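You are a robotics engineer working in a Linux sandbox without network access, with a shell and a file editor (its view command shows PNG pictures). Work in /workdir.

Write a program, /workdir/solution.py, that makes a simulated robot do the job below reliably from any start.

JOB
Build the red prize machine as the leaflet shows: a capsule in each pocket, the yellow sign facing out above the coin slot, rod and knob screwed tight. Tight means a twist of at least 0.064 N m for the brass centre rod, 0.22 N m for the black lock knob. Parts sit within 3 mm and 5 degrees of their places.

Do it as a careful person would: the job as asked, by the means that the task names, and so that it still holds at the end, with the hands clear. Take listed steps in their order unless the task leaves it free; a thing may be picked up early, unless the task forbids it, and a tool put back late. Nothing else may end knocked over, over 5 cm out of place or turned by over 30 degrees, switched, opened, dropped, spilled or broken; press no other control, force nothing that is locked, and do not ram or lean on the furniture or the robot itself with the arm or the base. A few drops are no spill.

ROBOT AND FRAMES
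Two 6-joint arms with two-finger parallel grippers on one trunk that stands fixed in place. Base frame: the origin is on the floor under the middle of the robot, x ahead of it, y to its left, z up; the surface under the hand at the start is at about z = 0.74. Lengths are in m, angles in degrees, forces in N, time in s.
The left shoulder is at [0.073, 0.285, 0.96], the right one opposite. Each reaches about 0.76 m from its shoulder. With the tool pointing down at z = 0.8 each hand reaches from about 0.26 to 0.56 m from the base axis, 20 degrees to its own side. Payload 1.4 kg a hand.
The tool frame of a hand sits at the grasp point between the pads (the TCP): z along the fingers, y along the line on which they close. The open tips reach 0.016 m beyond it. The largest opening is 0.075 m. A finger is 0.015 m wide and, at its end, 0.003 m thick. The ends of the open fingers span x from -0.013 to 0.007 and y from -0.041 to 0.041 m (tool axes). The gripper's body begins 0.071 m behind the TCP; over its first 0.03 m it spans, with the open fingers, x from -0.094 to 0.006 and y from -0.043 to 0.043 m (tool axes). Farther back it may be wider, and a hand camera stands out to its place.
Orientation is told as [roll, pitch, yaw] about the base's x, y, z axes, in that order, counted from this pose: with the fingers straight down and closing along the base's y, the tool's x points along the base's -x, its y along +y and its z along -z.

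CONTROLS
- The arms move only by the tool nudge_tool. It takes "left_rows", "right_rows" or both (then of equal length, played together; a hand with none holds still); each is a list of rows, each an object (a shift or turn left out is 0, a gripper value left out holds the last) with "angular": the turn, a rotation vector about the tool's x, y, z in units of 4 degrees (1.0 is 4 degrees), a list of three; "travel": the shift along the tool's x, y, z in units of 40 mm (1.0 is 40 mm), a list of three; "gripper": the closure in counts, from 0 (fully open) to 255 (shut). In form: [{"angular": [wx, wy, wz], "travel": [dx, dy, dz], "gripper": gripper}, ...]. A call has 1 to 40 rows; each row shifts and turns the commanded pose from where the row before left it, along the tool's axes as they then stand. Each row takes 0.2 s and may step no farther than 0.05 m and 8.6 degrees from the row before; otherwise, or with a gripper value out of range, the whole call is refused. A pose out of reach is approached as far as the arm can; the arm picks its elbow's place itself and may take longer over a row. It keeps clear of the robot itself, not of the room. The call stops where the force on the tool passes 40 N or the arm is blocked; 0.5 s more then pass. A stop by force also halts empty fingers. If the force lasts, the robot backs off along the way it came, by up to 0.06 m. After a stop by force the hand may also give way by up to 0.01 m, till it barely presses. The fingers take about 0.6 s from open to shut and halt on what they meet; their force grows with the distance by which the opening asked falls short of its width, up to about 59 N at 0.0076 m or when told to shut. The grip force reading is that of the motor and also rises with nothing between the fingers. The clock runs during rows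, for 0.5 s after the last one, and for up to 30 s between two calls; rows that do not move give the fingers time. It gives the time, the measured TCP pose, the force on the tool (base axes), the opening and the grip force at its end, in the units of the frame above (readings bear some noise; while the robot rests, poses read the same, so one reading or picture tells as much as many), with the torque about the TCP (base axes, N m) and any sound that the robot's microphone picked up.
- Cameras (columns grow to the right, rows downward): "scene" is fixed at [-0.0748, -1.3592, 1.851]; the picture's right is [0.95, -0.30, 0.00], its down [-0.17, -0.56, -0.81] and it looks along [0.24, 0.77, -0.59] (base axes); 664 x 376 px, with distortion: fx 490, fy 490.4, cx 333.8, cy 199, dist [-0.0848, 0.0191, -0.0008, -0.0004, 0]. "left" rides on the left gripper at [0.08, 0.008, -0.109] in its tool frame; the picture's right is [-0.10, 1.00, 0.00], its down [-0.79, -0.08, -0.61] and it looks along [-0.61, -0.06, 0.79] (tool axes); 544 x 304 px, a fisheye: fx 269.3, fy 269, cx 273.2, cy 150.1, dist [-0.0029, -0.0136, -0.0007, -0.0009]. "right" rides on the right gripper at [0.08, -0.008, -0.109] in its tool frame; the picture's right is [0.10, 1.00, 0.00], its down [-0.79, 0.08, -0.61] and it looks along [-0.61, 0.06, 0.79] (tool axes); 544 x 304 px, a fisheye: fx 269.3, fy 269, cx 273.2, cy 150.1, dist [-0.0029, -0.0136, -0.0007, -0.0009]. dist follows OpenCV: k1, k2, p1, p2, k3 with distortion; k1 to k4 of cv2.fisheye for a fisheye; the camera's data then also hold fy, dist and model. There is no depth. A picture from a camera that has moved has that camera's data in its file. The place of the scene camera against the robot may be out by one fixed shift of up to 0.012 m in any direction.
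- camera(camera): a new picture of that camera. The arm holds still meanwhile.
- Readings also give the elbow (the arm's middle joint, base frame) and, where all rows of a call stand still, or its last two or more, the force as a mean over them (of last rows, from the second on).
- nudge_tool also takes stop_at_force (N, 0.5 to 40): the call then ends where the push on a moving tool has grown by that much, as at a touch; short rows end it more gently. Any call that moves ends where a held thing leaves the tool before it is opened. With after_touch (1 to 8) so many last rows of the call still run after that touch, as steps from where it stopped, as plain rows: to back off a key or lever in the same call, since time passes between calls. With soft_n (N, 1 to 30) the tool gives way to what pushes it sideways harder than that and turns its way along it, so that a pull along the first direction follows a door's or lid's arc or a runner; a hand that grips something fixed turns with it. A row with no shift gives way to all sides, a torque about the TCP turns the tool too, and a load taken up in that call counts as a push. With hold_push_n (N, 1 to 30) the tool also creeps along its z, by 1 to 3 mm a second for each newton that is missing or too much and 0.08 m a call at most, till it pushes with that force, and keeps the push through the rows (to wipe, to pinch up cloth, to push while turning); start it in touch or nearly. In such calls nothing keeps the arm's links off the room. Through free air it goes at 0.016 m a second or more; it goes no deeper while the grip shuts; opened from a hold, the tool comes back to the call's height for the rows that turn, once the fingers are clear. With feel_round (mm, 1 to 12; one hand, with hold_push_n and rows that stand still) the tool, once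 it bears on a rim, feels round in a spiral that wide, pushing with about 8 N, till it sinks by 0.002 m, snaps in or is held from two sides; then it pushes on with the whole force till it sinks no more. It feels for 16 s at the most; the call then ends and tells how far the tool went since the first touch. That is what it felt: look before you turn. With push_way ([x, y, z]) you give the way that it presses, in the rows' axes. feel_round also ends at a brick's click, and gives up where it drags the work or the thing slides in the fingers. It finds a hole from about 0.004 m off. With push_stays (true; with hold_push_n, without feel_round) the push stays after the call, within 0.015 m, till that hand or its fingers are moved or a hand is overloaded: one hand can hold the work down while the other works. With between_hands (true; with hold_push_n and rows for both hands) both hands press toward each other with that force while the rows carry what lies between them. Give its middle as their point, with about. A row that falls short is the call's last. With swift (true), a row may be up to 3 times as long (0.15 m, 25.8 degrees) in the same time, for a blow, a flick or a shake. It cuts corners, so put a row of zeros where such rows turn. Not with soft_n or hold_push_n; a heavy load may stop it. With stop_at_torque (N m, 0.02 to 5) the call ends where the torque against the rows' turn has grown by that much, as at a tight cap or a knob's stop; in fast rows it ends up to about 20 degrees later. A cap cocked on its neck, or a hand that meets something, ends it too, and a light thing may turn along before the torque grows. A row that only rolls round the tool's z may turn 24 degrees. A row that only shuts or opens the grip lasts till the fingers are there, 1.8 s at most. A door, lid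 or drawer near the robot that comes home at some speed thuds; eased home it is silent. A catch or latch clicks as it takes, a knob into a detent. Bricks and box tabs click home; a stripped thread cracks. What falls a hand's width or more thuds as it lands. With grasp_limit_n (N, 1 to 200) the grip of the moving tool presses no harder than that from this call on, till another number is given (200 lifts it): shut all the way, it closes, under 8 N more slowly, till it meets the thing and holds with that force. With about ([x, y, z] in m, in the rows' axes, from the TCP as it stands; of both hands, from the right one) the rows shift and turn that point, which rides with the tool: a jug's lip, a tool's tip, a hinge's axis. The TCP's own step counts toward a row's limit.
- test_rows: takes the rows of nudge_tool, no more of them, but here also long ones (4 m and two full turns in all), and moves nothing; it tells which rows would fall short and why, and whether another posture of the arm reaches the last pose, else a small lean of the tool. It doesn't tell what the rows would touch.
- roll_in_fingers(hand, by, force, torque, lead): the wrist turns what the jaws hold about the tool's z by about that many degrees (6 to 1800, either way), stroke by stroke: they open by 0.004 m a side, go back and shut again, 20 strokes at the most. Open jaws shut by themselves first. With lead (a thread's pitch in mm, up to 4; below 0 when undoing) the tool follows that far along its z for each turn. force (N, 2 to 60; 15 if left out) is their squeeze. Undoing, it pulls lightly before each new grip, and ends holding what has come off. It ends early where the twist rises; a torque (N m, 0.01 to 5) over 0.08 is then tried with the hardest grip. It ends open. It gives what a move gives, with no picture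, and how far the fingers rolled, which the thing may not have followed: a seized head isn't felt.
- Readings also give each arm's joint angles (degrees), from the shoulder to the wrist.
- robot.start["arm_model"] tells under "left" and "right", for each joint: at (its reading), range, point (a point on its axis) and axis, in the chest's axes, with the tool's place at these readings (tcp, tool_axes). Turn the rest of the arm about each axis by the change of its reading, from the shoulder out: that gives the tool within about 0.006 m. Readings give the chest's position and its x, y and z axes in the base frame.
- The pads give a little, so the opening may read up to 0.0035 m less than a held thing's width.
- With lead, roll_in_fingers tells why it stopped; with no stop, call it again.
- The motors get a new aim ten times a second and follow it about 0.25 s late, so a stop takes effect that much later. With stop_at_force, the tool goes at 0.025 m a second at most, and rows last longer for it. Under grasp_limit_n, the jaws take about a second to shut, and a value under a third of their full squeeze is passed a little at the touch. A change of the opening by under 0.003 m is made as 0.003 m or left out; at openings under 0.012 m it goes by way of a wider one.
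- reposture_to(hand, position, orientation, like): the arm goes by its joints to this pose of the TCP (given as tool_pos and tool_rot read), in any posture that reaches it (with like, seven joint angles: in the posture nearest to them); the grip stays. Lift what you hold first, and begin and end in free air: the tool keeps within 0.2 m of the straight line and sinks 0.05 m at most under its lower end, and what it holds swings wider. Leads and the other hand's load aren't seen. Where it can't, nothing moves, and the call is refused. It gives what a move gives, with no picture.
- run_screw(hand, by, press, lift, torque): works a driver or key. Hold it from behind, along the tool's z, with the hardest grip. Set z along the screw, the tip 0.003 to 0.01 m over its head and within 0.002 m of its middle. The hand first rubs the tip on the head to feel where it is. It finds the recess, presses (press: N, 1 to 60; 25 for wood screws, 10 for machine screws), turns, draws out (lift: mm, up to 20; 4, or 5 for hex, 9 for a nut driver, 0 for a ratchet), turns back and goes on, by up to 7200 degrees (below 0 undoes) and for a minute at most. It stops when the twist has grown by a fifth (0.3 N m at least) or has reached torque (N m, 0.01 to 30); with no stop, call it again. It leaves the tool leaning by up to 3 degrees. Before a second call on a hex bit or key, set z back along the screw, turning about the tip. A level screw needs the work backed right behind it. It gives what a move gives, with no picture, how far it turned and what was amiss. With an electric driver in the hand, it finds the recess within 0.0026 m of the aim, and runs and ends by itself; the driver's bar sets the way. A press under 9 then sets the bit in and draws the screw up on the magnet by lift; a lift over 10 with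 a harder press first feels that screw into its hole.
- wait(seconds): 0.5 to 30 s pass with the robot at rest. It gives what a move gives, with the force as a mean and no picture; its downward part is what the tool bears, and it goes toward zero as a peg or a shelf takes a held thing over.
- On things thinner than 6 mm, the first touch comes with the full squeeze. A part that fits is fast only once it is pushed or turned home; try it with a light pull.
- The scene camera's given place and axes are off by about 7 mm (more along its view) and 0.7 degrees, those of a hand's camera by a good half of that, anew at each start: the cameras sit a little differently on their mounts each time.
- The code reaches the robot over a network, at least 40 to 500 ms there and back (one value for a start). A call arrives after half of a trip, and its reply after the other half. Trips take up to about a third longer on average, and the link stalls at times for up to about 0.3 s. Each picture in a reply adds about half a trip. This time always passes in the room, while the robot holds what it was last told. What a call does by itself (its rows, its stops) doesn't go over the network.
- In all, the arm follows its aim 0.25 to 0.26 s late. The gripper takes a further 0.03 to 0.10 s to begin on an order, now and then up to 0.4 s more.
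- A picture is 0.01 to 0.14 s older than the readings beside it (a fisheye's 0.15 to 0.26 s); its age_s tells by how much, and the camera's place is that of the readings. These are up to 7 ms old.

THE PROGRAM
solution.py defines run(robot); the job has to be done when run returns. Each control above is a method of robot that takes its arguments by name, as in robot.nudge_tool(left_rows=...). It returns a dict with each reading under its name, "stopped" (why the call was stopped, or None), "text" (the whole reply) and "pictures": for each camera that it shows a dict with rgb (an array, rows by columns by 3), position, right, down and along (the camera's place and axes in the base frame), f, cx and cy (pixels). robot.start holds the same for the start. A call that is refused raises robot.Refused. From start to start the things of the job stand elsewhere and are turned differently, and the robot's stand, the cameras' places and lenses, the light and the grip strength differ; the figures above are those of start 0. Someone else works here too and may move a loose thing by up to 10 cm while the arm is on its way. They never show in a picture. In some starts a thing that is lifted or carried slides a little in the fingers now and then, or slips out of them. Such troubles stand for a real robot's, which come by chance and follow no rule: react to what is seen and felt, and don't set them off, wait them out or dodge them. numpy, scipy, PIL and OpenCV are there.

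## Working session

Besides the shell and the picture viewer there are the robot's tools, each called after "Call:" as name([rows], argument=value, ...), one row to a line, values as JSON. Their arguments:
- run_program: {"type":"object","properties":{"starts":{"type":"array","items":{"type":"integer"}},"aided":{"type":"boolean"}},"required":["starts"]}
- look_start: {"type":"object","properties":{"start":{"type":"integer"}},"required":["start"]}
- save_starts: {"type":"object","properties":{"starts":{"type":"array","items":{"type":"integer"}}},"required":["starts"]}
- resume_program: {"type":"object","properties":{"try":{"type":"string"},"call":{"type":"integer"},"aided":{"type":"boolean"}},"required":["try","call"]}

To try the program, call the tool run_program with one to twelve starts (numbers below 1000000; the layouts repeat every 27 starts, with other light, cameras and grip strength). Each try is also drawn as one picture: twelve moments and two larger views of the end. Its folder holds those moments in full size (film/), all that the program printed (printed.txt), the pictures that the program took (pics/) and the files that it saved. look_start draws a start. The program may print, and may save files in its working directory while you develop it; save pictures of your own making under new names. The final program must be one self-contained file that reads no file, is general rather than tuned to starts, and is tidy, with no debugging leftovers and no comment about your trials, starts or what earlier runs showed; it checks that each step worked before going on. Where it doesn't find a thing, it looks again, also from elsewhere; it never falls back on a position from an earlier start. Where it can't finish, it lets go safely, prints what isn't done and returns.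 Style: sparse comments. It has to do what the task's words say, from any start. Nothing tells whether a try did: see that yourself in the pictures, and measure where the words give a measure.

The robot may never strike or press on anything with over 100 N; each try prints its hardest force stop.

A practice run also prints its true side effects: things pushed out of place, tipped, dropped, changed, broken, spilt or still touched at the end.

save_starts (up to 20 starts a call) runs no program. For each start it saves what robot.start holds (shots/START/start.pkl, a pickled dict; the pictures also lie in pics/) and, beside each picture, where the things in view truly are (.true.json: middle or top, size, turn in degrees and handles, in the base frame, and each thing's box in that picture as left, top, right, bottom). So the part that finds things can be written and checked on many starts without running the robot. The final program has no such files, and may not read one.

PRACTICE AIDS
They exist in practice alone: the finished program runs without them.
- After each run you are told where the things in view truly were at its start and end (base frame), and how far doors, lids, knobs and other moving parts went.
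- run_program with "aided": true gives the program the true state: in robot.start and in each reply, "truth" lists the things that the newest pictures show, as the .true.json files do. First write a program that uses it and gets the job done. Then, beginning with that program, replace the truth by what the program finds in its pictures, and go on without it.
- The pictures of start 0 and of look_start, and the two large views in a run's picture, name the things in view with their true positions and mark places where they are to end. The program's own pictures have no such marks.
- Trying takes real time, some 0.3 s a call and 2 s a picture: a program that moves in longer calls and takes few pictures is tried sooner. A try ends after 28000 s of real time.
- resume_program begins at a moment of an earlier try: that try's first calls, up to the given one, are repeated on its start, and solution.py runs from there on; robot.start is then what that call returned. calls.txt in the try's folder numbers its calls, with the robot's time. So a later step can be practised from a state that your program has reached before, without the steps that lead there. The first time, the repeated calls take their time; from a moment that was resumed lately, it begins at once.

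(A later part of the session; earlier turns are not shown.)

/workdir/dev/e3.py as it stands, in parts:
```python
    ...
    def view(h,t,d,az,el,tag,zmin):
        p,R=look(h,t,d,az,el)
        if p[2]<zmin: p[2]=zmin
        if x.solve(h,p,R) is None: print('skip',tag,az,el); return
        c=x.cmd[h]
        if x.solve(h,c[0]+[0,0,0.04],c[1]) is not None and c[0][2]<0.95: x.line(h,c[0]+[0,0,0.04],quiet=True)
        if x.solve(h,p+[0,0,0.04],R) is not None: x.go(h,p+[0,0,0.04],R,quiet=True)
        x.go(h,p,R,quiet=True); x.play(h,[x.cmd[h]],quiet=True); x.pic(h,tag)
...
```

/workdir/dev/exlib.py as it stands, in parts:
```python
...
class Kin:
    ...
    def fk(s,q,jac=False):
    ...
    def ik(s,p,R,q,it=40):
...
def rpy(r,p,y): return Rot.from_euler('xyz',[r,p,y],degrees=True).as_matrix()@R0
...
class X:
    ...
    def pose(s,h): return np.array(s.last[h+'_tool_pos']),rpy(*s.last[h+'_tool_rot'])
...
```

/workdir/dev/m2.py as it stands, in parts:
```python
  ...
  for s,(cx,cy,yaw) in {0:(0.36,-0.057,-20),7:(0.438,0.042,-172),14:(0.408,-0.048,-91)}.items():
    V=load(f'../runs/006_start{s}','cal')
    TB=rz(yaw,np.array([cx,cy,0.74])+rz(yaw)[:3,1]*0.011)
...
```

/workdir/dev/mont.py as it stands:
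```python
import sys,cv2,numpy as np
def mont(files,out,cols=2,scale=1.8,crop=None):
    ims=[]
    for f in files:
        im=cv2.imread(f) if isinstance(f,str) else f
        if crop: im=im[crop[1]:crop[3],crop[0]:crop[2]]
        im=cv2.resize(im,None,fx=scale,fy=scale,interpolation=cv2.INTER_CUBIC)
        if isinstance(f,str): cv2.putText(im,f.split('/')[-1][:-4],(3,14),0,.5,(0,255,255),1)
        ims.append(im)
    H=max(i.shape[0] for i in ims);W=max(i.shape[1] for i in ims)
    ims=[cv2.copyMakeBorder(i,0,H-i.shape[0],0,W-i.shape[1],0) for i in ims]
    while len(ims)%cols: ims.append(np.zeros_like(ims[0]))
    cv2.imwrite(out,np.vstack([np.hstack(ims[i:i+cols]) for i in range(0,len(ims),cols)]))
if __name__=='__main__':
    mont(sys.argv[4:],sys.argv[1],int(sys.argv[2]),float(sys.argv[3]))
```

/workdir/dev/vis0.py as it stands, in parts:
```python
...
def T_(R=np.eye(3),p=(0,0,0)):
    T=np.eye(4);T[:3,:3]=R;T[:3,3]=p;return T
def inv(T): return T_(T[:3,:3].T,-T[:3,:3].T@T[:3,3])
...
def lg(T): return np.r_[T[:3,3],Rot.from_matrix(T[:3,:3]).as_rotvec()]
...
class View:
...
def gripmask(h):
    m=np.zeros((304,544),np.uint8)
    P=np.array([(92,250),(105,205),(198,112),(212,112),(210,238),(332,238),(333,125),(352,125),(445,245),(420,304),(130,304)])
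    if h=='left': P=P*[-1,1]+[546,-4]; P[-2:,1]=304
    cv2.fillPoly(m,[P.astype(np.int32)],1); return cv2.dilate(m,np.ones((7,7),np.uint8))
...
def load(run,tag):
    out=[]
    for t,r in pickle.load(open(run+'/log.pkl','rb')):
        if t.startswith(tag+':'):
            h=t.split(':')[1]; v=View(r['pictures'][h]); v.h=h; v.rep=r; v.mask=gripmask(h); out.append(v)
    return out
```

View /tmp/a.png

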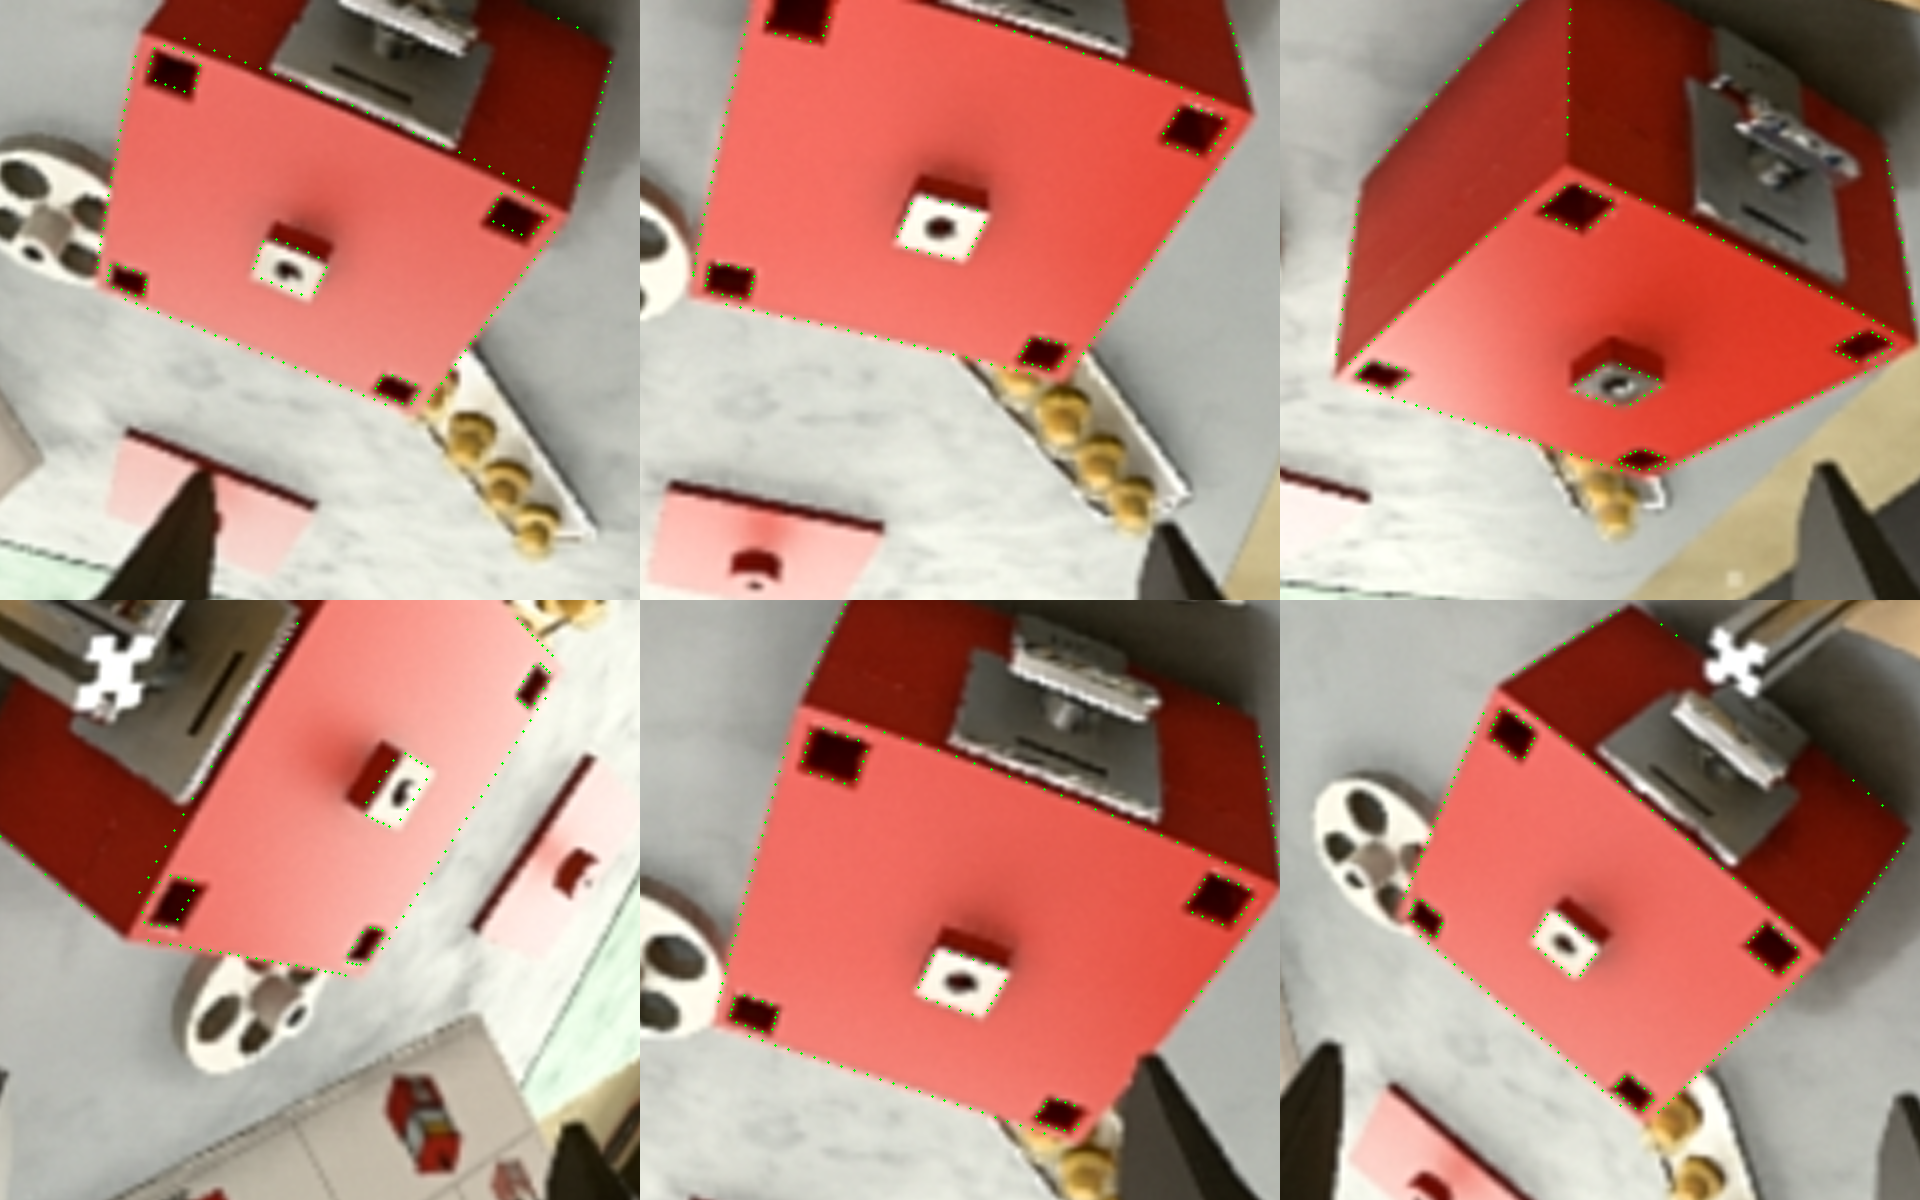

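```bash
mkdir -p /workdir/src && cd /workdir/dev && export OPENBLAS_NUM_THREADS=1 && python3 - <<'E'
import pickle,numpy as np
from kin0 import Kin
from exlib import rpy
from vis0 import *
np.set_printoptions(suppress=True,linewidth=170,precision=5)
for h in('left','right'):
    A=[];M=[]
    for s in range(29):
        st=pickle.load(open(f'../shots/{s}/start.pkl','rb')); k=Kin(st,h)
        p,R,J,P=k.fk(np.radians([0,0,90,90,90,0]),True); A.append(np.r_[p,P.ravel(),st['chest position']])
        Tt=T_(k.R0,k.p0); M.append(lg(inv(Tt)@View(st['pictures'][h]).T))
    print(np.mean(A,0).reshape(-1,3),np.std(A,0).max()); print(np.mean(M,0),np.std(M,0))
print([ (p['pictures']['left']['f'],p['pictures']['left']['cx'],p['pictures']['scene']['f']) for p in [pickle.load(open(f'../shots/{s}/start.pkl','rb')) for s in (1,2,3)]])
L=pickle.load(open('../runs/005_start0/log.pkl','rb'))
k=Kin(pickle.load(open('../shots/0/start.pkl','rb')),'right')
np.set_printoptions(precision=2)
q0=None
for t,r in L[-43:-14]:
    q=np.radians(r['right_joint angles'])[k.idx]; qc=k.ik(r['cmd'][1],r['cmd'][2],q); qm=k.ik(np.array(r['right_tool_pos']),rpy(*r['right_tool_rot']),q)
    if q0 is None: q0=qc
    print(np.degrees(qc-q0),np.degrees(qm-qc))
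E
```

```text
[[ 0.281    0.30001  1.04372]
 [ 0.05999  0.30001  0.91912]
 [ 0.07999  0.29998  0.96002]
 [ 0.08     0.29999  1.22401]
 [ 0.325    0.29998  1.28402]
 [ 0.36449  0.30001  1.21002]
 [ 0.32499  0.3      1.17472]
 [-0.00001  0.00001  0.96002]] 0.0001423359540131232
[ 0.07954  0.00838 -0.1086  -0.49645 -0.54763  1.60203] [0.00042 0.00017 0.00052 0.00079 0.00125 0.00085]
[[ 0.28099 -0.3      1.04372]
 [ 0.05999 -0.29999  0.91912]
 [ 0.07999 -0.29996  0.96002]
 [ 0.07999 -0.29997  1.22403]
 [ 0.32498 -0.29997  1.28401]
 [ 0.3645  -0.3      1.21002]
 [ 0.32499 -0.3      1.17472]
 [-0.00001  0.00001  0.96002]] 0.00013830502799471147
[ 0.08073 -0.00841 -0.10855 -0.53352 -0.48401  1.41582] [0.00029 0.00015 0.00035 0.00074 0.00123 0.00085]
[(269.3, 273.2, 490.0), (269.3, 273.2, 490.0), (269.3, 273.2, 466.5)]
[0. 0. 0. 0. 0. 0.] [-0.23 -0.23  0.2  -0.48  0.04  0.17]
[-0.09  0.2  -0.31  0.11 -0.   -0.09] [-0.08 -0.19  0.09 -0.3  -0.05  0.22]
[-0.17  0.4  -0.62  0.22 -0.   -0.17] [ 0.07 -0.19  0.16 -0.36 -0.05  0.27]
[-0.26  0.61 -0.93  0.33 -0.   -0.26] [ 0.03 -0.31  0.34 -0.53 -0.06  0.33]
[-0.34  0.81 -1.25  0.44 -0.   -0.34] [ 0.06 -0.24  0.34 -0.59 -0.06  0.26]
[-0.51  1.22 -1.89  0.67 -0.   -0.51] [ 0.07 -0.14  0.07 -0.34 -0.05  0.27]
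[-0.34  0.81 -1.25  0.44 -0.   -0.34] [ 0.01  0.15 -0.17 -0.28 -0.04  0.11]
[-0.26  0.61 -0.93  0.33 -0.   -0.26] [-0.07  0.33 -0.35 -0.08 -0.01  0.03]
[-0.17  0.4  -0.62  0.21 -0.   -0.17] [ 0.03  0.33 -0.09 -0.04  0.02  0.03]
[-0.09  0.2  -0.31  0.11 -0.   -0.09] [-0.08  0.3  -0.04 -0.06  0.02 -0.08]
[ 0.  0.  0. -0. -0.  0.] [-0.19  0.63 -0.51  0.18  0.04 -0.19]
[ 0.09 -0.2   0.31 -0.11 -0.    0.09] [-0.13  0.62 -0.6   0.28  0.04 -0.13]
[ 0.17 -0.4   0.61 -0.21 -0.    0.17] [-0.23  0.58 -0.32  0.15 -0.05 -0.23]
[ 0.35 -0.8   1.22 -0.42 -0.    0.35] [-0.23  0.56 -0.31  0.16 -0.05 -0.33]
[ 0.  0.  0. -0. -0.  0.] [ 0.05 -0.17  0.22 -0.15 -0.01  0.15]
[ 0.11  0.16 -0.24  0.08 -0.    0.11] [-0.01 -0.34  0.42 -0.28 -0.02 -0.01]
[ 0.22  0.31 -0.48  0.17 -0.    0.22] [-0.04 -0.48  0.63 -0.35 -0.02 -0.04]
[ 0.33  0.47 -0.73  0.25  0.    0.33] [-0.09 -0.52  0.7  -0.48 -0.04 -0.09]
[ 0.44  0.63 -0.98  0.34 -0.    0.44] [-0.14 -0.4   0.29 -0.29 -0.05 -0.14]
[ 0.66  0.96 -1.48  0.52 -0.    0.66] [-0.22 -0.44  0.43 -0.39 -0.05 -0.32]
[ 0.44  0.63 -0.98  0.34  0.    0.44] [-0.1  -0.11 -0.1  -0.19 -0.05 -0.1 ]
[ 0.33  0.48 -0.73  0.26 -0.    0.33] [-0.01  0.03 -0.14 -0.08 -0.02  0.09]
[ 0.22  0.32 -0.48  0.17 -0.    0.22] [ 0.02  0.15 -0.31 -0.04 -0.02  0.12]
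[ 0.11  0.16 -0.24  0.08 -0.    0.11] [-0.02  0.28 -0.38  0.   -0.01  0.08]
[ 0. -0.  0. -0. -0.  0.] [ 0.1   0.45 -0.6   0.05 -0.01  0.2 ]
[-0.11 -0.16  0.24 -0.08 -0.   -0.11] [ 0.21  0.31 -0.21  0.1   0.02  0.31]
[-0.22 -0.31  0.48 -0.17  0.   -0.22] [ 0.04  0.35 -0.27  0.12  0.02  0.24]
[-0.45 -0.62  0.95 -0.33 -0.   -0.45] [ 0.2   0.38 -0.32  0.24  0.04  0.4 ]
[ 0. -0.  0. -0. -0.  0.] [-0.07 -0.19  0.48  0.01  0.04 -0.07]
```

```bash
cd /workdir/src && cat > a_head.py <<'E'
"""Builds the prize machine: wheel, capsules, rod, posts, panes, lid, knob.

Each arm is calibrated from pictures of the base. Parts are found and followed by fitting
their edges in the hand cameras' pictures, on the table, in the fingers and on the machine.
"""
import itertools
import math
import os

os.environ.setdefault("OPENBLAS_NUM_THREADS", "1")

import cv2
import numpy as np
from scipy.spatial.transform import Rotation

DEG = math.pi / 180
TABLE = 0.74
UP = np.array([0.0, 0.0, 1.0])
HANDS = ("left", "right")


class Trouble(Exception):
    """A step did not work."""


# ---------------------------------------------------------------- poses

def frame(rot=None, pos=(0, 0, 0)):
    T = np.eye(4)
    if rot is not None:
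        T[:3, :3] = rot
    T[:3, 3] = pos
    return T


def inverse(T):
    return frame(T[:3, :3].T, -T[:3, :3].T @ T[:3, 3])


def apply(T, points):
    return np.asarray(points) @ T[:3, :3].T + T[:3, 3]


def rotation(vector):
    return cv2.Rodrigues(np.array(vector, float))[0]


def rotvec(rot):
    return Rotation.from_matrix(rot).as_rotvec()


def shift(x=0.0, y=0.0, z=0.0):
    return frame(pos=(x, y, z))


def yawed(angle, pos=(0, 0, 0)):
    return frame(rotation(UP * angle), pos)


def pitched(angle):
    return frame(rotation([0, angle, 0]))


def nudged(T, twist, centre=None):
    """T shifted by twist[:3] and turned by twist[3:] about centre, in base axes."""
    centre = T[:3, 3] if centre is None else centre
    rot = rotation(twist[3:])
    return frame(rot, centre + twist[:3] - rot @ centre) @ T


def twist_between(A, B, centre=None):
    centre = A[:3, 3] if centre is None else centre
    D = B @ inverse(A)
    return np.r_[apply(D, centre) - centre, rotvec(D[:3, :3])]


def heading(T):
    return math.atan2(T[1, 0] - T[0, 1], T[0, 0] + T[1, 1])


def lean(T):
    return math.acos(min(1.0, max(-1.0, T[2, 2])))


def wrap(angle, period=2 * math.pi):
    return (angle + period / 2) % period - period / 2


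def unit(v):
    return v / (np.linalg.norm(v, axis=-1, keepdims=True) + 1e-12)


def skew(v):
    return np.array([[0, -v[2], v[1]], [v[2], 0, -v[0]], [-v[1], v[0], 0]])


def spread(*sigmas):
    """One-sigma twists (columns) from shifts in mm and turns in degrees."""
    return np.diag(np.array(sigmas, float) * np.repeat([0.001, DEG], 3))


DOWN = frame(np.diag([-1.0, 1.0, -1.0]))
E
cat > b_kin.py <<'E'


# ---------------------------------------------------------------- kinematics

UPPER_ARM, FOREARM, FOREARM_RISE, WRIST = 0.264, 0.245, 0.06, 0.074
SHOULDER = np.array([0.02, 0.96])
TCP_FROM_WRIST = np.array([0.044, 0.0, 0.1663])
JOINT_RANGE = np.radians([[-148, 173], [-88, 118], [2, 175], [-88, 88], [2, 178], [-118, 118]])
CAL_MEAN = np.r_[np.zeros(6), np.radians([0.4, 0.5, 0.2]), np.zeros(6)]
CAL_SIGMA = np.r_[np.radians([1.5, 0.8, 1.5, 3, 3, 4, 0.5, 0.4, 0.3]), [0.003] * 3, [0.3 * DEG] * 3]


def about(axis, angles):
    i, j = (axis + 1) % 3, (axis + 2) % 3
    rot = np.zeros(np.shape(angles) + (3, 3))
    rot[..., axis, axis] = 1
    rot[..., i, i] = rot[..., j, j] = np.cos(angles)
    rot[..., j, i] = np.sin(angles)
    rot[..., i, j] = -np.sin(angles)
    return rot


class Arm:
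    """One arm. Joint angles are counted as on the right arm; cal holds how the readings err:
    six joint offsets, three sags, and the camera's shift and turn on its mount."""

    def __init__(self, name):
        self.name = name
        self.side = 1 if name == "left" else -1
        self.foot = np.array([0.06, 0.3 * self.side, 0.0])
        self.range = JOINT_RANGE.copy()
        if self.side > 0:
            self.range[0] = -self.range[0, ::-1]
        self.cal = CAL_MEAN.copy()
        self.mounts = []
        self.joints = self.aim = self.mount = self.held = self.grasp = None
        self.opening = 0.075

    def chain(self, q):
        """The tool's pose, and the places of shoulder, elbow and both wrist joints."""
        swing = about(2, q[..., 0])
        out, pitch = swing[..., 0], q[..., 1] + q[..., 2]
        shoulder = self.foot + out * SHOULDER[0] + UP * SHOULDER[1]
        elbow = shoulder + (swing @ about(1, q[..., 1]))[..., 2] * UPPER_ARM
        bend = elbow + swing @ about(1, pitch - math.pi / 2) @ [FOREARM, 0, FOREARM_RISE]
        rot = swing @ about(1, pitch + q[..., 3] - math.pi)
        wrist = bend - rot[..., 2] * WRIST
        T = np.zeros(q.shape[:-1] + (4, 4))
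        T[..., :3, :3] = rot @ about(0, math.pi / 2 - q[..., 4]) @ about(2, -q[..., 5]) @ DOWN[:3, :3]
        T[..., :3, 3] = wrist + T[..., :3, :3] @ TCP_FROM_WRIST
        T[..., 3, 3] = 1
        return T, np.stack([shoulder, elbow, bend, wrist], -2)

    def forward(self, q):
        return self.chain(q)[0]

    def backward(self, T):
        """Joint angles for poses; NaN where the arm is too short."""
        wrist = T[..., :3, 3] - T[..., :3, :3] @ TCP_FROM_WRIST - self.foot
        swing = np.arctan2(wrist[..., 1], wrist[..., 0])
        rot = about(2, -swing) @ T[..., :3, :3] @ DOWN[:3, :3]
        sway = np.arcsin(np.clip(rot[..., 1, 2], -1, 1))
        pitch = np.arctan2(rot[..., 0, 2], rot[..., 2, 2])
        roll = np.arctan2(-rot[..., 1, 0], rot[..., 1, 1])
        r = np.hypot(wrist[..., 0], wrist[..., 1]) + WRIST * np.sin(pitch) - SHOULDER[0]
        z = wrist[..., 2] + WRIST * np.cos(pitch) - SHOULDER[1]
        fore, span = math.hypot(FOREARM, FOREARM_RISE), np.hypot(r, z)
        with np.errstate(invalid="ignore"):
            fold = np.arccos((span ** 2 - UPPER_ARM ** 2 - fore ** 2) / (2 * UPPER_ARM * fore))
        lift = np.arctan2(r, z) - np.arctan2(fore * np.sin(fold), UPPER_ARM + fore * np.cos(fold))
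        elbow = fold + math.atan2(FOREARM_RISE, FOREARM)
        bend = wrap(pitch + math.pi - lift - elbow)
        return np.stack([swing, lift, elbow, bend, math.pi / 2 + sway, roll], -1)

    def error(self, q, cal=None):
        cal = self.cal if cal is None else cal
        pitch = q[..., 1] + q[..., 2] + q[..., 3] - math.pi
        error = np.zeros(q.shape) + cal[:6]
        error[..., 1] += cal[6] * np.sin(q[..., 1])
        error[..., 3] -= cal[7] * np.sin(pitch)
        error[..., 4] += cal[8] * np.cos(q[..., 4])
        return error

    def tool(self, q=None, cal=None):
        """Where the tool truly is at these readings."""
        q = self.joints if q is None else q
        return self.forward(q + self.error(q, cal))

    def solve(self, T):
        """The readings at which the tool truly is at T."""
        q = self.backward(T)
        return q - self.error(q - self.cal[:6])

    def margin(self, q):
        """Degrees to the nearest joint stop or to the stretched elbow; negative out of reach."""
        low = np.maximum(self.range[:, 0], [-9, -9, 24 * DEG, -9, -9, -9])
        return np.nan_to_num(np.minimum(q - low, self.range[:, 1] - q).min(-1) / DEG, nan=-90.0)

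    def lens(self, cal=None):
        """The camera's pose in the tool frame."""
        cal = self.cal if cal is None else cal
        return self.mount @ frame(rotation(cal[12:]), cal[9:12])

    def note_mount(self, mount):
        self.mounts.append(twist_between(self.mount, mount) if self.mounts else np.zeros(6))
        step = self.mounts[-1] / len(self.mounts)
        self.mount = mount if self.mount is None else nudged(self.mount, step)

    def play(self, q, centre):
        """One-sigma twists about centre by which the hand may lie off its calibrated pose."""
        T = self.tool(q)
        turns = [twist_between(T, self.tool(q + step), centre)
                 for step in np.diag(np.radians([0.1, 0.08, 0.1, 0.25, 0.25, 0.3]))]
        return np.hstack([np.array(turns).T, spread(0.4, 0.4, 0.4, 0.05, 0.05, 0.05)])
E
cat > c_vis.py <<'E'


# ---------------------------------------------------------------- shapes

def line(a, b, step=0.004):
    """Edge samples: rows of a point and the edge's direction."""
    a, b = np.array(a, float), np.array(b, float)
    n = max(2, round(np.linalg.norm(b - a) / step))
    along = (np.arange(n)[:, None] + 1) / (n + 1)
    return np.hstack([a + (b - a) * along, np.tile(unit(b - a), (n, 1))])


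def outline(corners, step=0.004):
    return np.vstack([line(a, b, step) for a, b in zip(corners, corners[1:] + corners[:1])])


def rectangle(hx, hy, z, step=0.004, x=0.0, y=0.0):
    return outline([(x - hx, y - hy, z), (x + hx, y - hy, z), (x + hx, y + hy, z), (x - hx, y + hy, z)], step)


def uprights(hx, hy, z0, z1, step=0.004):
    return np.vstack([line((x, y, z0), (x, y, z1), step) for x in (-hx, hx) for y in (-hy, hy)])


def circle(radius, z, step=0.003, x=0.0, y=0.0):
    a = np.linspace(0, 2 * math.pi, max(8, round(2 * math.pi * radius / step)), endpoint=False)
    return np.c_[x + radius * np.cos(a), y + radius * np.sin(a), z + 0 * a, -np.sin(a), np.cos(a), 0 * a]


class Box:
    def __init__(self, hx, hy, z0, z1, x=0.0, y=0.0, clear=False):
        self.centre = np.array([x, y, (z0 + z1) / 2])
        self.half = np.array([hx, hy, (z1 - z0) / 2])
        self.clear = clear

    def distance(self, points):
        d = np.abs(points - self.centre) - self.half
        return np.linalg.norm(np.maximum(d, 0), axis=-1) + np.minimum(d.max(-1), 0)

    def hides(self, eye, points, grow):
        d = points - eye
        d[np.abs(d) < 1e-9] = 1e-9
        a, b = (self.centre - self.half - grow - eye) / d, (self.centre + self.half + grow - eye) / d
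        near, far = np.minimum(a, b).max(1), np.maximum(a, b).min(1)
        return (near < far) & (near < 1) & (far > 0)

    def contour(self, eye):
        return np.zeros((0, 6))


class Cylinder:
    def __init__(self, radius, z0, z1, sides=True):
        self.radius, self.z0, self.z1, self.sides, self.clear = radius, z0, z1, sides, False

    def distance(self, points):
        d = np.stack([np.hypot(points[..., 0], points[..., 1]) - self.radius,
                      np.maximum(self.z0 - points[..., 2], points[..., 2] - self.z1)], -1)
        return np.linalg.norm(np.maximum(d, 0), axis=-1) + np.minimum(d.max(-1), 0)

    def hides(self, eye, points, grow):
        d = points - eye
        d[np.abs(d) < 1e-9] = 1e-9
        a, b = (d[:, :2] ** 2).sum(1), d[:, :2] @ eye[:2]
        disc = b * b - a * (eye[:2] @ eye[:2] - (self.radius + grow) ** 2)
        root = np.sqrt(np.maximum(disc, 0))
        low, high = (self.z0 - grow - eye[2]) / d[:, 2], (self.z1 + grow - eye[2]) / d[:, 2]
        near = np.maximum((-b - root) / a, np.minimum(low, high))
        far = np.minimum((-b + root) / a, np.maximum(low, high))
        return (disc > 0) & (near < far) & (near < 1) & (far > 0)

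    def contour(self, eye):
        """The two lines along which the cylinder's side shows against what lies behind it."""
        away = math.hypot(eye[0], eye[1])
        if not self.sides:
            return np.zeros((0, 6))
        half = math.acos(min(1.0, self.radius / (away + 1e-9)))
        ends = [self.radius * np.array([math.cos(a), math.sin(a)])
                for a in math.atan2(eye[1], eye[0]) + np.array([-half, half])]
        return np.vstack([line((*e, self.z0), (*e, self.z1), 0.003) for e in ends])


class Shape:
    def __init__(self, edges, solids):
        self.edges, self.solids = np.vstack(edges), solids
        self.middle = (self.edges[:, :3].min(0) + self.edges[:, :3].max(0)) / 2
        self.size = np.linalg.norm(self.edges[:, :3] - self.middle, axis=1).max()


class Body:
    def __init__(self, name, shape, pose=None):
        self.name, self.shape, self.pose = name, shape, pose

    @property
    def pos(self):
        return self.pose[:3, 3]

    @property
    def middle(self):
        return apply(self.pose, self.shape.middle)

    def distance(self, points):
        local = apply(inverse(self.pose), points)
        return np.min([solid.distance(local) for solid in self.shape.solids], axis=0)

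    def hides(self, eye, points, grow):
        back = inverse(self.pose)
        eye, points = apply(back, eye), apply(back, points)
        hidden = np.zeros(len(points), bool)
        for solid in self.shape.solids:
            if not solid.clear:
                hidden |= solid.hides(eye, points, grow)
        return hidden


# ---------------------------------------------------------------- pictures

class View:
    """A picture with its camera. Hand pictures also know the arm and what it hides."""

    def __init__(self, picture):
        self.rgb = picture["rgb"]
        self.image = cv2.GaussianBlur(self.rgb.astype(np.float32), (0, 0), 0.6)
        u, _, v = np.linalg.svd(np.array([picture["right"], picture["down"], picture["along"]]).T)
        self.pose = frame(u @ v, picture["position"])
        self.focal = np.array([picture["f"], picture["fy"]])
        self.centre = np.array([picture["cx"], picture["cy"]])
        self.dist = np.array(picture["dist"])
        self.fisheye = picture["model"] == "fisheye"
        self.blind = np.zeros(self.rgb.shape[:2], np.uint8)
        self.blobs = np.zeros((0, 4))
        self.arm = self.joints = None

    @property
    def eye(self):
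        return self.pose[:3, 3]

    def pixels(self, local):
        r = np.hypot(local[..., 0], local[..., 1]) + 1e-12
        k = self.dist
        if self.fisheye:
            t = np.minimum(np.arctan2(r, local[..., 2]), 1.5)
            bent = t * (1 + t * t * (k[0] + t * t * (k[1] + t * t * (k[2] + t * t * k[3]))))
        else:
            t = np.minimum(r / np.maximum(local[..., 2], 1e-6), 1.5)
            bent = t * (1 + t * t * (k[0] + t * t * k[1]))
        return local[..., :2] * (bent / r)[..., None] * self.focal + self.centre

    def project(self, points):
        return self.pixels((points - self.eye) @ self.pose[:3, :3])

    def shows(self, uv):
        rows, cols = self.blind.shape
        u, v = np.round(uv[..., 0]).astype(int), np.round(uv[..., 1]).astype(int)
        inside = (u > 2) & (u < cols - 3) & (v > 2) & (v < rows - 3)
        return inside & (self.blind[v.clip(0, rows - 1), u.clip(0, cols - 1)] == 0)

    def sees(self, points, bodies=(), own=None):
        seen = self.shows(self.project(points))
        rays = points - self.eye
        depth = np.linalg.norm(rays, axis=1)
        if len(self.blobs):
            offsets = self.blobs[:, :3] - self.eye
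            along = (rays / depth[:, None]) @ offsets.T
            miss = (offsets ** 2).sum(1) - along ** 2
            seen &= ~((miss < self.blobs[:, 3] ** 2) & (along > 0) & (along < depth[:, None])).any(1)
        for body in bodies:
            offset = body.middle - self.eye
            if (offset @ offset - (rays @ offset / depth) ** 2).min() < (body.shape.size + 0.03) ** 2:
                seen &= ~body.hides(self.eye, points, -0.0003)
        if own is not None:
            seen &= ~own.hides(self.eye, points, -0.0003)
        return seen

    def colours(self, uv, image=None):
        grid = uv.reshape(-1, uv.shape[-2], 2).astype(np.float32)
        out = cv2.remap(self.image if image is None else image, grid, None, cv2.INTER_CUBIC,
                        borderMode=cv2.BORDER_REPLICATE)
        return out.reshape(uv.shape[:-1] + out.shape[2:])


class Trace:
    """A body's visible edge samples in a view, each with the picture's contrast across it."""
    STEP = 0.5

    def __init__(self, view, body, others):
        self.view, self.body = view, body
        eye = apply(inverse(body.pose), view.eye)
        samples = np.vstack([body.shape.edges] + [s.contour(eye) for s in body.shape.solids])
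        points, tangents = apply(body.pose, samples[:, :3]), samples[:, 3:] @ body.pose[:3, :3].T
        uv = view.project(points)
        run = view.project(points + 1e-4 * tangents) - uv
        scale = 1e-4 * view.focal[0] / np.linalg.norm(points - view.eye, axis=1)
        keep = view.sees(points, [b for b in others if b is not body], body)
        keep &= np.linalg.norm(run, axis=1) > 0.15 * scale
        self.local, self.points, self.uv, self.run = samples[keep, :3], points[keep], uv[keep], unit(run[keep])
        self.normal = self.run[:, ::-1] * [1, -1]
        self.count = int(keep.sum())
        self.slope = np.stack([((view.project(self.points + 1e-5 * axis) - self.uv) * self.normal).sum(1)
                               for axis in np.eye(3)], 1) / 1e-5

    def motion(self, centre):
        """Pixels across each edge for a twist of the body about centre."""
        return np.hstack([self.slope, np.cross(self.points - centre, self.slope)])

    def scan(self, reach):
        offsets = np.arange(-reach - 1, reach + 1) * self.STEP
        offsets = np.r_[offsets, offsets[-1] + self.STEP]
        middle = self.uv[:, None] + offsets[None, :, None] * self.normal[:, None]
        before, on, after = (self.view.colours(middle + a * self.run[:, None]) for a in (-1, 0, 1))
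        mean = (before + on + after) / 3
        across = np.linalg.norm(mean[:, 2:] - mean[:, :-2], axis=-1)
        lengthwise = np.linalg.norm(after - before, axis=-1)[:, 1:-1] / 2
        contrast = np.maximum(across - lengthwise, 0) / (1.5 + 0.015 * mean[:, 1:-1].mean(-1))
        a, b, c = across[:, :-2], across[:, 1:-1], across[:, 2:]
        self.peaks = np.zeros(across.shape, np.float32)
        self.peaks[:, 1:-1] = (b >= a) & (b > c)
        self.peaks *= contrast ** 2 / (contrast ** 2 + 4) * self.view.shows(middle[:, 1:-1])
        self.places = np.tile(offsets[1:-1], (self.count, 1))
        self.places[:, 1:-1] += np.clip(0.5 * (a - c) / np.minimum(a - 2 * b + c, -1e-6), -1, 1) * self.STEP


def sift(peaks, motion, rng, draws=600):
    """Cross-entropy search for the unit-normal step that lays most samples on edges."""
    count, dof = motion.shape
    reach = peaks.shape[1] // 2
    rows = np.arange(count)[:, None] * peaks.shape[1]
    mean, root = np.zeros(dof), np.eye(dof)
    motion = (motion / Trace.STEP).astype(np.float32)
    for _ in range(14):
        blur = max(1.2, 0.3 * float(np.sqrt(((motion @ root) ** 2).sum(1).mean())))
        kernel = np.exp(-0.5 * (np.arange(-int(3 * blur), int(3 * blur) + 1) / blur) ** 2)
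        field = 1 - np.exp(-1.5 * cv2.filter2D(peaks, -1, kernel[None], borderType=cv2.BORDER_CONSTANT))
        field[:, [0, -1]] = 0
        steps = mean + rng.standard_normal((draws, dof)) @ root.T
        index = (motion @ steps.T.astype(np.float32) + reach + 0.5).clip(0, 2 * reach).astype(np.int32)
        score = field.ravel()[rows + index].sum(0) - 0.4 * (steps ** 2).sum(1)
        best = steps[np.argsort(-score)[:draws // 12]]
        mean = best.mean(0)
        root = np.linalg.cholesky(0.8 * np.cov(best.T).reshape(dof, dof) + 0.2 * root @ root.T)
        if blur == 1.2 and np.sqrt(((motion @ root) ** 2).sum(1).mean()) < 1.5:
            break
    return mean


def pull(peaks, places, moved, width):
    """For each sample: how far its edge is, and how surely it has one."""
    gap = places - moved[:, None]
    weight = peaks * np.exp(-0.5 * (gap / width) ** 2)
    total = weight.sum(1)
    return (weight * gap).sum(1) / (total + 1e-9), total / (total + 0.15)


class Fit:
    """Moves cameras and bodies, each within its one-sigma twists, till the edges match.

    free maps a view or a body to its twists about its eye or middle. Bodies that are
    seen but not free stand still and so hold the cameras."""
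    NOISE = 0.9

    def __init__(self, views, bodies, free, others=(), seed=0):
        self.views, self.bodies = views, bodies
        self.others = list(dict.fromkeys(list(bodies) + list(others)))
        self.items = {}
        dof = 0
        for item, twists in free.items():
            twists = twists[:, np.abs(twists).sum(0) > 0]
            if twists.shape[1] > 6:
                twists = np.linalg.cholesky(twists @ twists.T)
            centre = (item.eye if isinstance(item, View) else item.middle).copy()
            self.items[item] = (slice(dof, dof + twists.shape[1]), twists, centre, item.pose.copy())
            dof += twists.shape[1]
        self.state = np.zeros(dof)
        self.cov = np.eye(dof)
        self.traces = []
        rng = np.random.default_rng(seed)
        for search in (True, False):
            self.round(rng if search else None)

    def round(self, rng):
        self.traces = [t for t in (Trace(v, b, self.others) for v in self.views for b in self.bodies) if t.count > 2]
        if not self.traces:
            return
        motion = np.vstack([self.motion(trace) for trace in self.traces])
        reach = 8 if rng is None else int(np.clip(3 * np.linalg.norm(motion, axis=1).max() + 2, 4, 45) / Trace.STEP)
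        for trace in self.traces:
            trace.scan(reach)
        peaks, places = (np.vstack([getattr(t, name) for t in self.traces]) for name in ("peaks", "places"))
        step = np.zeros(len(self.state))
        if rng is not None and len(step):
            some = slice(None, None, 1 + len(peaks) // 500)
            step = sift(peaks[some], motion[some], rng)
        for width in (1.2, 0.9, 0.7, 0.6, 0.5, 0.5):
            gap, sure = pull(peaks, places, motion @ step, width)
            weighted = motion.T * sure / self.NOISE ** 2
            self.cov = np.linalg.inv(weighted @ motion + np.eye(len(step)))
            step = step + self.cov @ (weighted @ gap - self.state - step)
        self.state += step
        for item, (span, twists, centre, start) in self.items.items():
            item.pose = nudged(start, twists @ self.state[span], centre)
        ends = np.cumsum([t.count for t in self.traces])[:-1]
        for trace, s, g in zip(self.traces, np.split(sure, ends), np.split(gap, ends)):
            trace.sure, trace.gap = s, g

    def motion(self, trace):
        rows = np.zeros((trace.count, len(self.state)))
        for item, sign in ((trace.body, 1), (trace.view, -1)):
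            if item in self.items:
                span, twists, centre, _ = self.items[item]
                rows[:, span] = sign * trace.motion(centre + (twists @ self.state[span])[:3]) @ twists
        return rows

    def support(self, body, view=None):
        """The share of the body's visible samples that lie on an edge, and how many these are."""
        sure = [t.sure for t in self.traces if t.body is body and view in (None, t.view)]
        sure = np.concatenate(sure) if sure else np.zeros(1)
        return float(sure.mean() / 0.85), float(sure.sum() / 0.85)

    def undo(self):
        for item, (_, _, _, start) in self.items.items():
            item.pose = start
E
cd ../dev; cat > build.py <<'E'
import glob,sys
def source(extra=()):
    return ''.join(open(f).read() for f in sorted(glob.glob('/workdir/src/[a-z]_*.py')))+''.join('\n\n'+open(f).read() for f in extra)
if __name__=='__main__':
    open('/workdir/solution.py','w').write(source(sys.argv[1:]))
    open('/workdir/dev/core.py','w').write(source())
E
python3 build.py; cat > t1.py <<'E'
from core import *
import pickle,time
import vis0
from mont import mont
np.set_printoptions(suppress=True,linewidth=170,precision=2)
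from exlib import rpy
BASE=Shape([rectangle(.07,.07,.092),rectangle(.07,.07,0.002,.006),uprights(.07,.07,0,.092,.006),rectangle(.0112,.0112,.102,.003),circle(.004,.102)]+[rectangle(.0077,.0077,.092,.003,x,y) for x in(-.057,.057) for y in(-.057,.057)],[Box(.07,.07,0,.092),Box(.011,.011,.092,.102),Box(.034,.002,.002,.087,y=-.072),Box(.025,.011,.04,.07,y=-.081)])
def views(run,tag,arms):
    out=[]
    for t,r in pickle.load(open(run+'/log.pkl','rb')):
        if t.startswith(tag+':'):
            h=t.split(':')[1]; v=View(r['pictures'][h]); v.arm=arms[h]; v.blind=vis0.gripmask(h); v.read=v.pose.copy()
            v.arm.note_mount(inverse(frame(rpy(*r[h+'_tool_rot']),r[h+'_tool_pos']))@v.pose); v.rep=r; out.append(v)
    for v in out: v.joints=v.arm.backward(v.read@inverse(v.arm.mount)); v.pose=v.arm.tool(v.joints)@v.arm.lens()
    return out
def sight(t):
    back=inverse(t.body.pose); M=t.motion(t.body.middle); W=M.T*t.sure/0.9**2
    cov=np.linalg.inv(W@M+np.diag([1e2]*3+[1.]*3))
    P=t.view.arm.play(t.view.joints,t.body.middle)
    return dict(arm=t.view.arm,q=t.view.joints,rel=inverse(t.view.pose)@t.body.pose,W=np.linalg.cholesky(np.linalg.inv(cov+P@P.T)).T,mid=t.body.shape.middle)
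def calibrate(S,arms,body):
    al=list(arms.values())
    def res(x):
        B=yawed(x[2],(x[0],x[1],TABLE)); r=[]
        for s in S:
            c=x[3+15*al.index(s['arm']):][:15]
            r.append(s['W']@twist_between(B,s['arm'].tool(s['q'],c)@s['arm'].lens(c)@s['rel'],apply(B,s['mid'])))
        return np.array(r)
    x=np.r_[body.pos[:2],heading(body.pose),al[0].cal,al[1].cal]; x0=np.r_[x[:3],CAL_MEAN,CAL_MEAN]; sg=np.r_[1,1,1,CAL_SIGMA,CAL_SIGMA]
    for it in range(4):
        r=res(x); w=np.repeat(1/(1+(r**2).sum(1)/12),6); r=r.ravel(); J=np.array([(res(x+1e-6*u).ravel()-r)/1e-6 for u in np.eye(33)]).T
        H=(J.T*w)@J+np.diag(sg**-2.); x-=np.linalg.solve(H,(J.T*w)@r+(x-x0)/sg**2)
    al[0].cal=x[3:18];al[1].cal=x[18:]; body.pose=yawed(x[2],(x[0],x[1],TABLE))
    return res(x),np.sqrt(np.diag(np.linalg.inv(H)))
if __name__=='__main__':
  for s,(cx,cy,yaw) in {0:(0.36,-0.057,-20),7:(0.438,0.042,-172),14:(0.408,-0.048,-91)}.items():
    arms={h:Arm(h) for h in HANDS}; V=views(f'../runs/006_start{s}','cal',arms)
    b=Body('base',BASE,yawed(yaw*DEG,(cx,cy,.74))@shift(y=0.011)); t0=time.time(); T0=b.pose.copy()
    for rnd in range(2):
        S=[];sup=[]
        for v in V:
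            v.pose=v.arm.tool(v.joints)@v.arm.lens()
            f=Fit([v],[b],{v:spread(5,5,5,3,3,3) if rnd==0 else 2*v.arm.play(v.joints,v.eye)})
            if rnd==0: f=Fit([v],[b],{v:spread(3,3,3,1,1,1)})
            sup.append(f.support(b)[0])
            if sup[-1]>0.6: S.append(sight(f.traces[0]))
        r,sg=calibrate(S,arms,b)
        print(s,len(S),'t',round(time.time()-t0,1),'sup',np.sort(sup)[[0,3,8,36]],'chi',np.sqrt((r**2).mean(0)),'base',twist_between(T0,b.pose)*[1e3,1e3,1e3,57,57,57])
    for a in arms.values(): print(a.cal/np.r_[[DEG]*9,[1e-3]*3,[DEG]*3])
    print(sg[3:18]/np.r_[[DEG]*9,[1e-3]*3,[DEG]*3])
    pickle.dump({h:a.cal for h,a in arms.items()},open(f'cal{s}.pkl','wb'))
E
time python3 t1.py
```

```text
0 71 t 4.1 sup [0.32 0.87 0.89 0.94] chi [0.85 0.81 0.92 0.66 0.54 0.58] base [10.86  5.25  0.    0.    0.    1.08]
0 72 t 7.0 sup [0.85 0.87 0.89 0.94] chi [0.5  0.43 0.72 0.35 0.33 0.47] base [11.07  5.35  0.    0.    0.    1.08]
[-0.09  0.16 -0.3  -1.36 -2.69  0.74  0.2   0.5   0.04  2.37  2.19 -4.25 -0.02  0.19  0.09]
[-0.05  0.03 -0.4  -2.71 -2.59 -4.91  0.32  0.56  0.13  0.08 -1.84  2.54 -0.12 -0.12 -0.13]
[0.09 0.14 0.18 0.14 0.08 0.31 0.11 0.26 0.15 0.69 0.4  0.5  0.08 0.19 0.24]
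7 72 t 4.2 sup [0.84 0.86 0.87 0.93] chi [0.68 0.72 0.95 0.5  0.59 0.49] base [-7.04  3.22  0.    0.    0.    0.1 ]
7 72 t 6.6 sup [0.84 0.85 0.88 0.93] chi [0.43 0.47 0.71 0.27 0.31 0.44] base [-6.88  3.28  0.    0.    0.    0.11]
[-0.01  0.25 -0.53  2.76 -0.8   3.35  0.27  0.74  0.06  4.16 -1.39 -3.37 -0.05  0.17  0.04]
[ 0.96  0.27 -0.62  2.42  3.18  5.72  0.15  0.84  0.29 -0.13  2.37 -2.72 -0.08 -0.18 -0.09]
[0.09 0.15 0.25 0.17 0.06 0.31 0.13 0.28 0.15 0.69 0.52 0.56 0.07 0.19 0.23]
14 72 t 4.5 sup [0.78 0.82 0.84 0.91] chi [0.72 0.85 0.84 0.63 0.5  0.63] base [-11.57  -6.71   0.     0.     0.    -1.17]
14 72 t 7.1 sup [0.79 0.82 0.85 0.9 ] chi [0.49 0.52 0.6  0.36 0.3  0.46] base [-11.39  -6.92   0.     0.     0.    -1.19]
[-1.21 -0.13  0.29  1.14 -1.03 -0.96  0.27  0.54  0.05  0.03  2.96 -3.45 -0.55  0.14  0.1 ]
[-1.5   0.19 -0.03  4.35 -0.63 -2.7   0.23  0.95  0.55 -1.86 -0.46  1.91  0.28  0.28  0.24]
[0.09 0.14 0.19 0.14 0.07 0.31 0.11 0.27 0.15 0.68 0.41 0.48 0.07 0.19 0.23]
real	0m23.636s
user	0m20.044s
sys	0m0.817s
```

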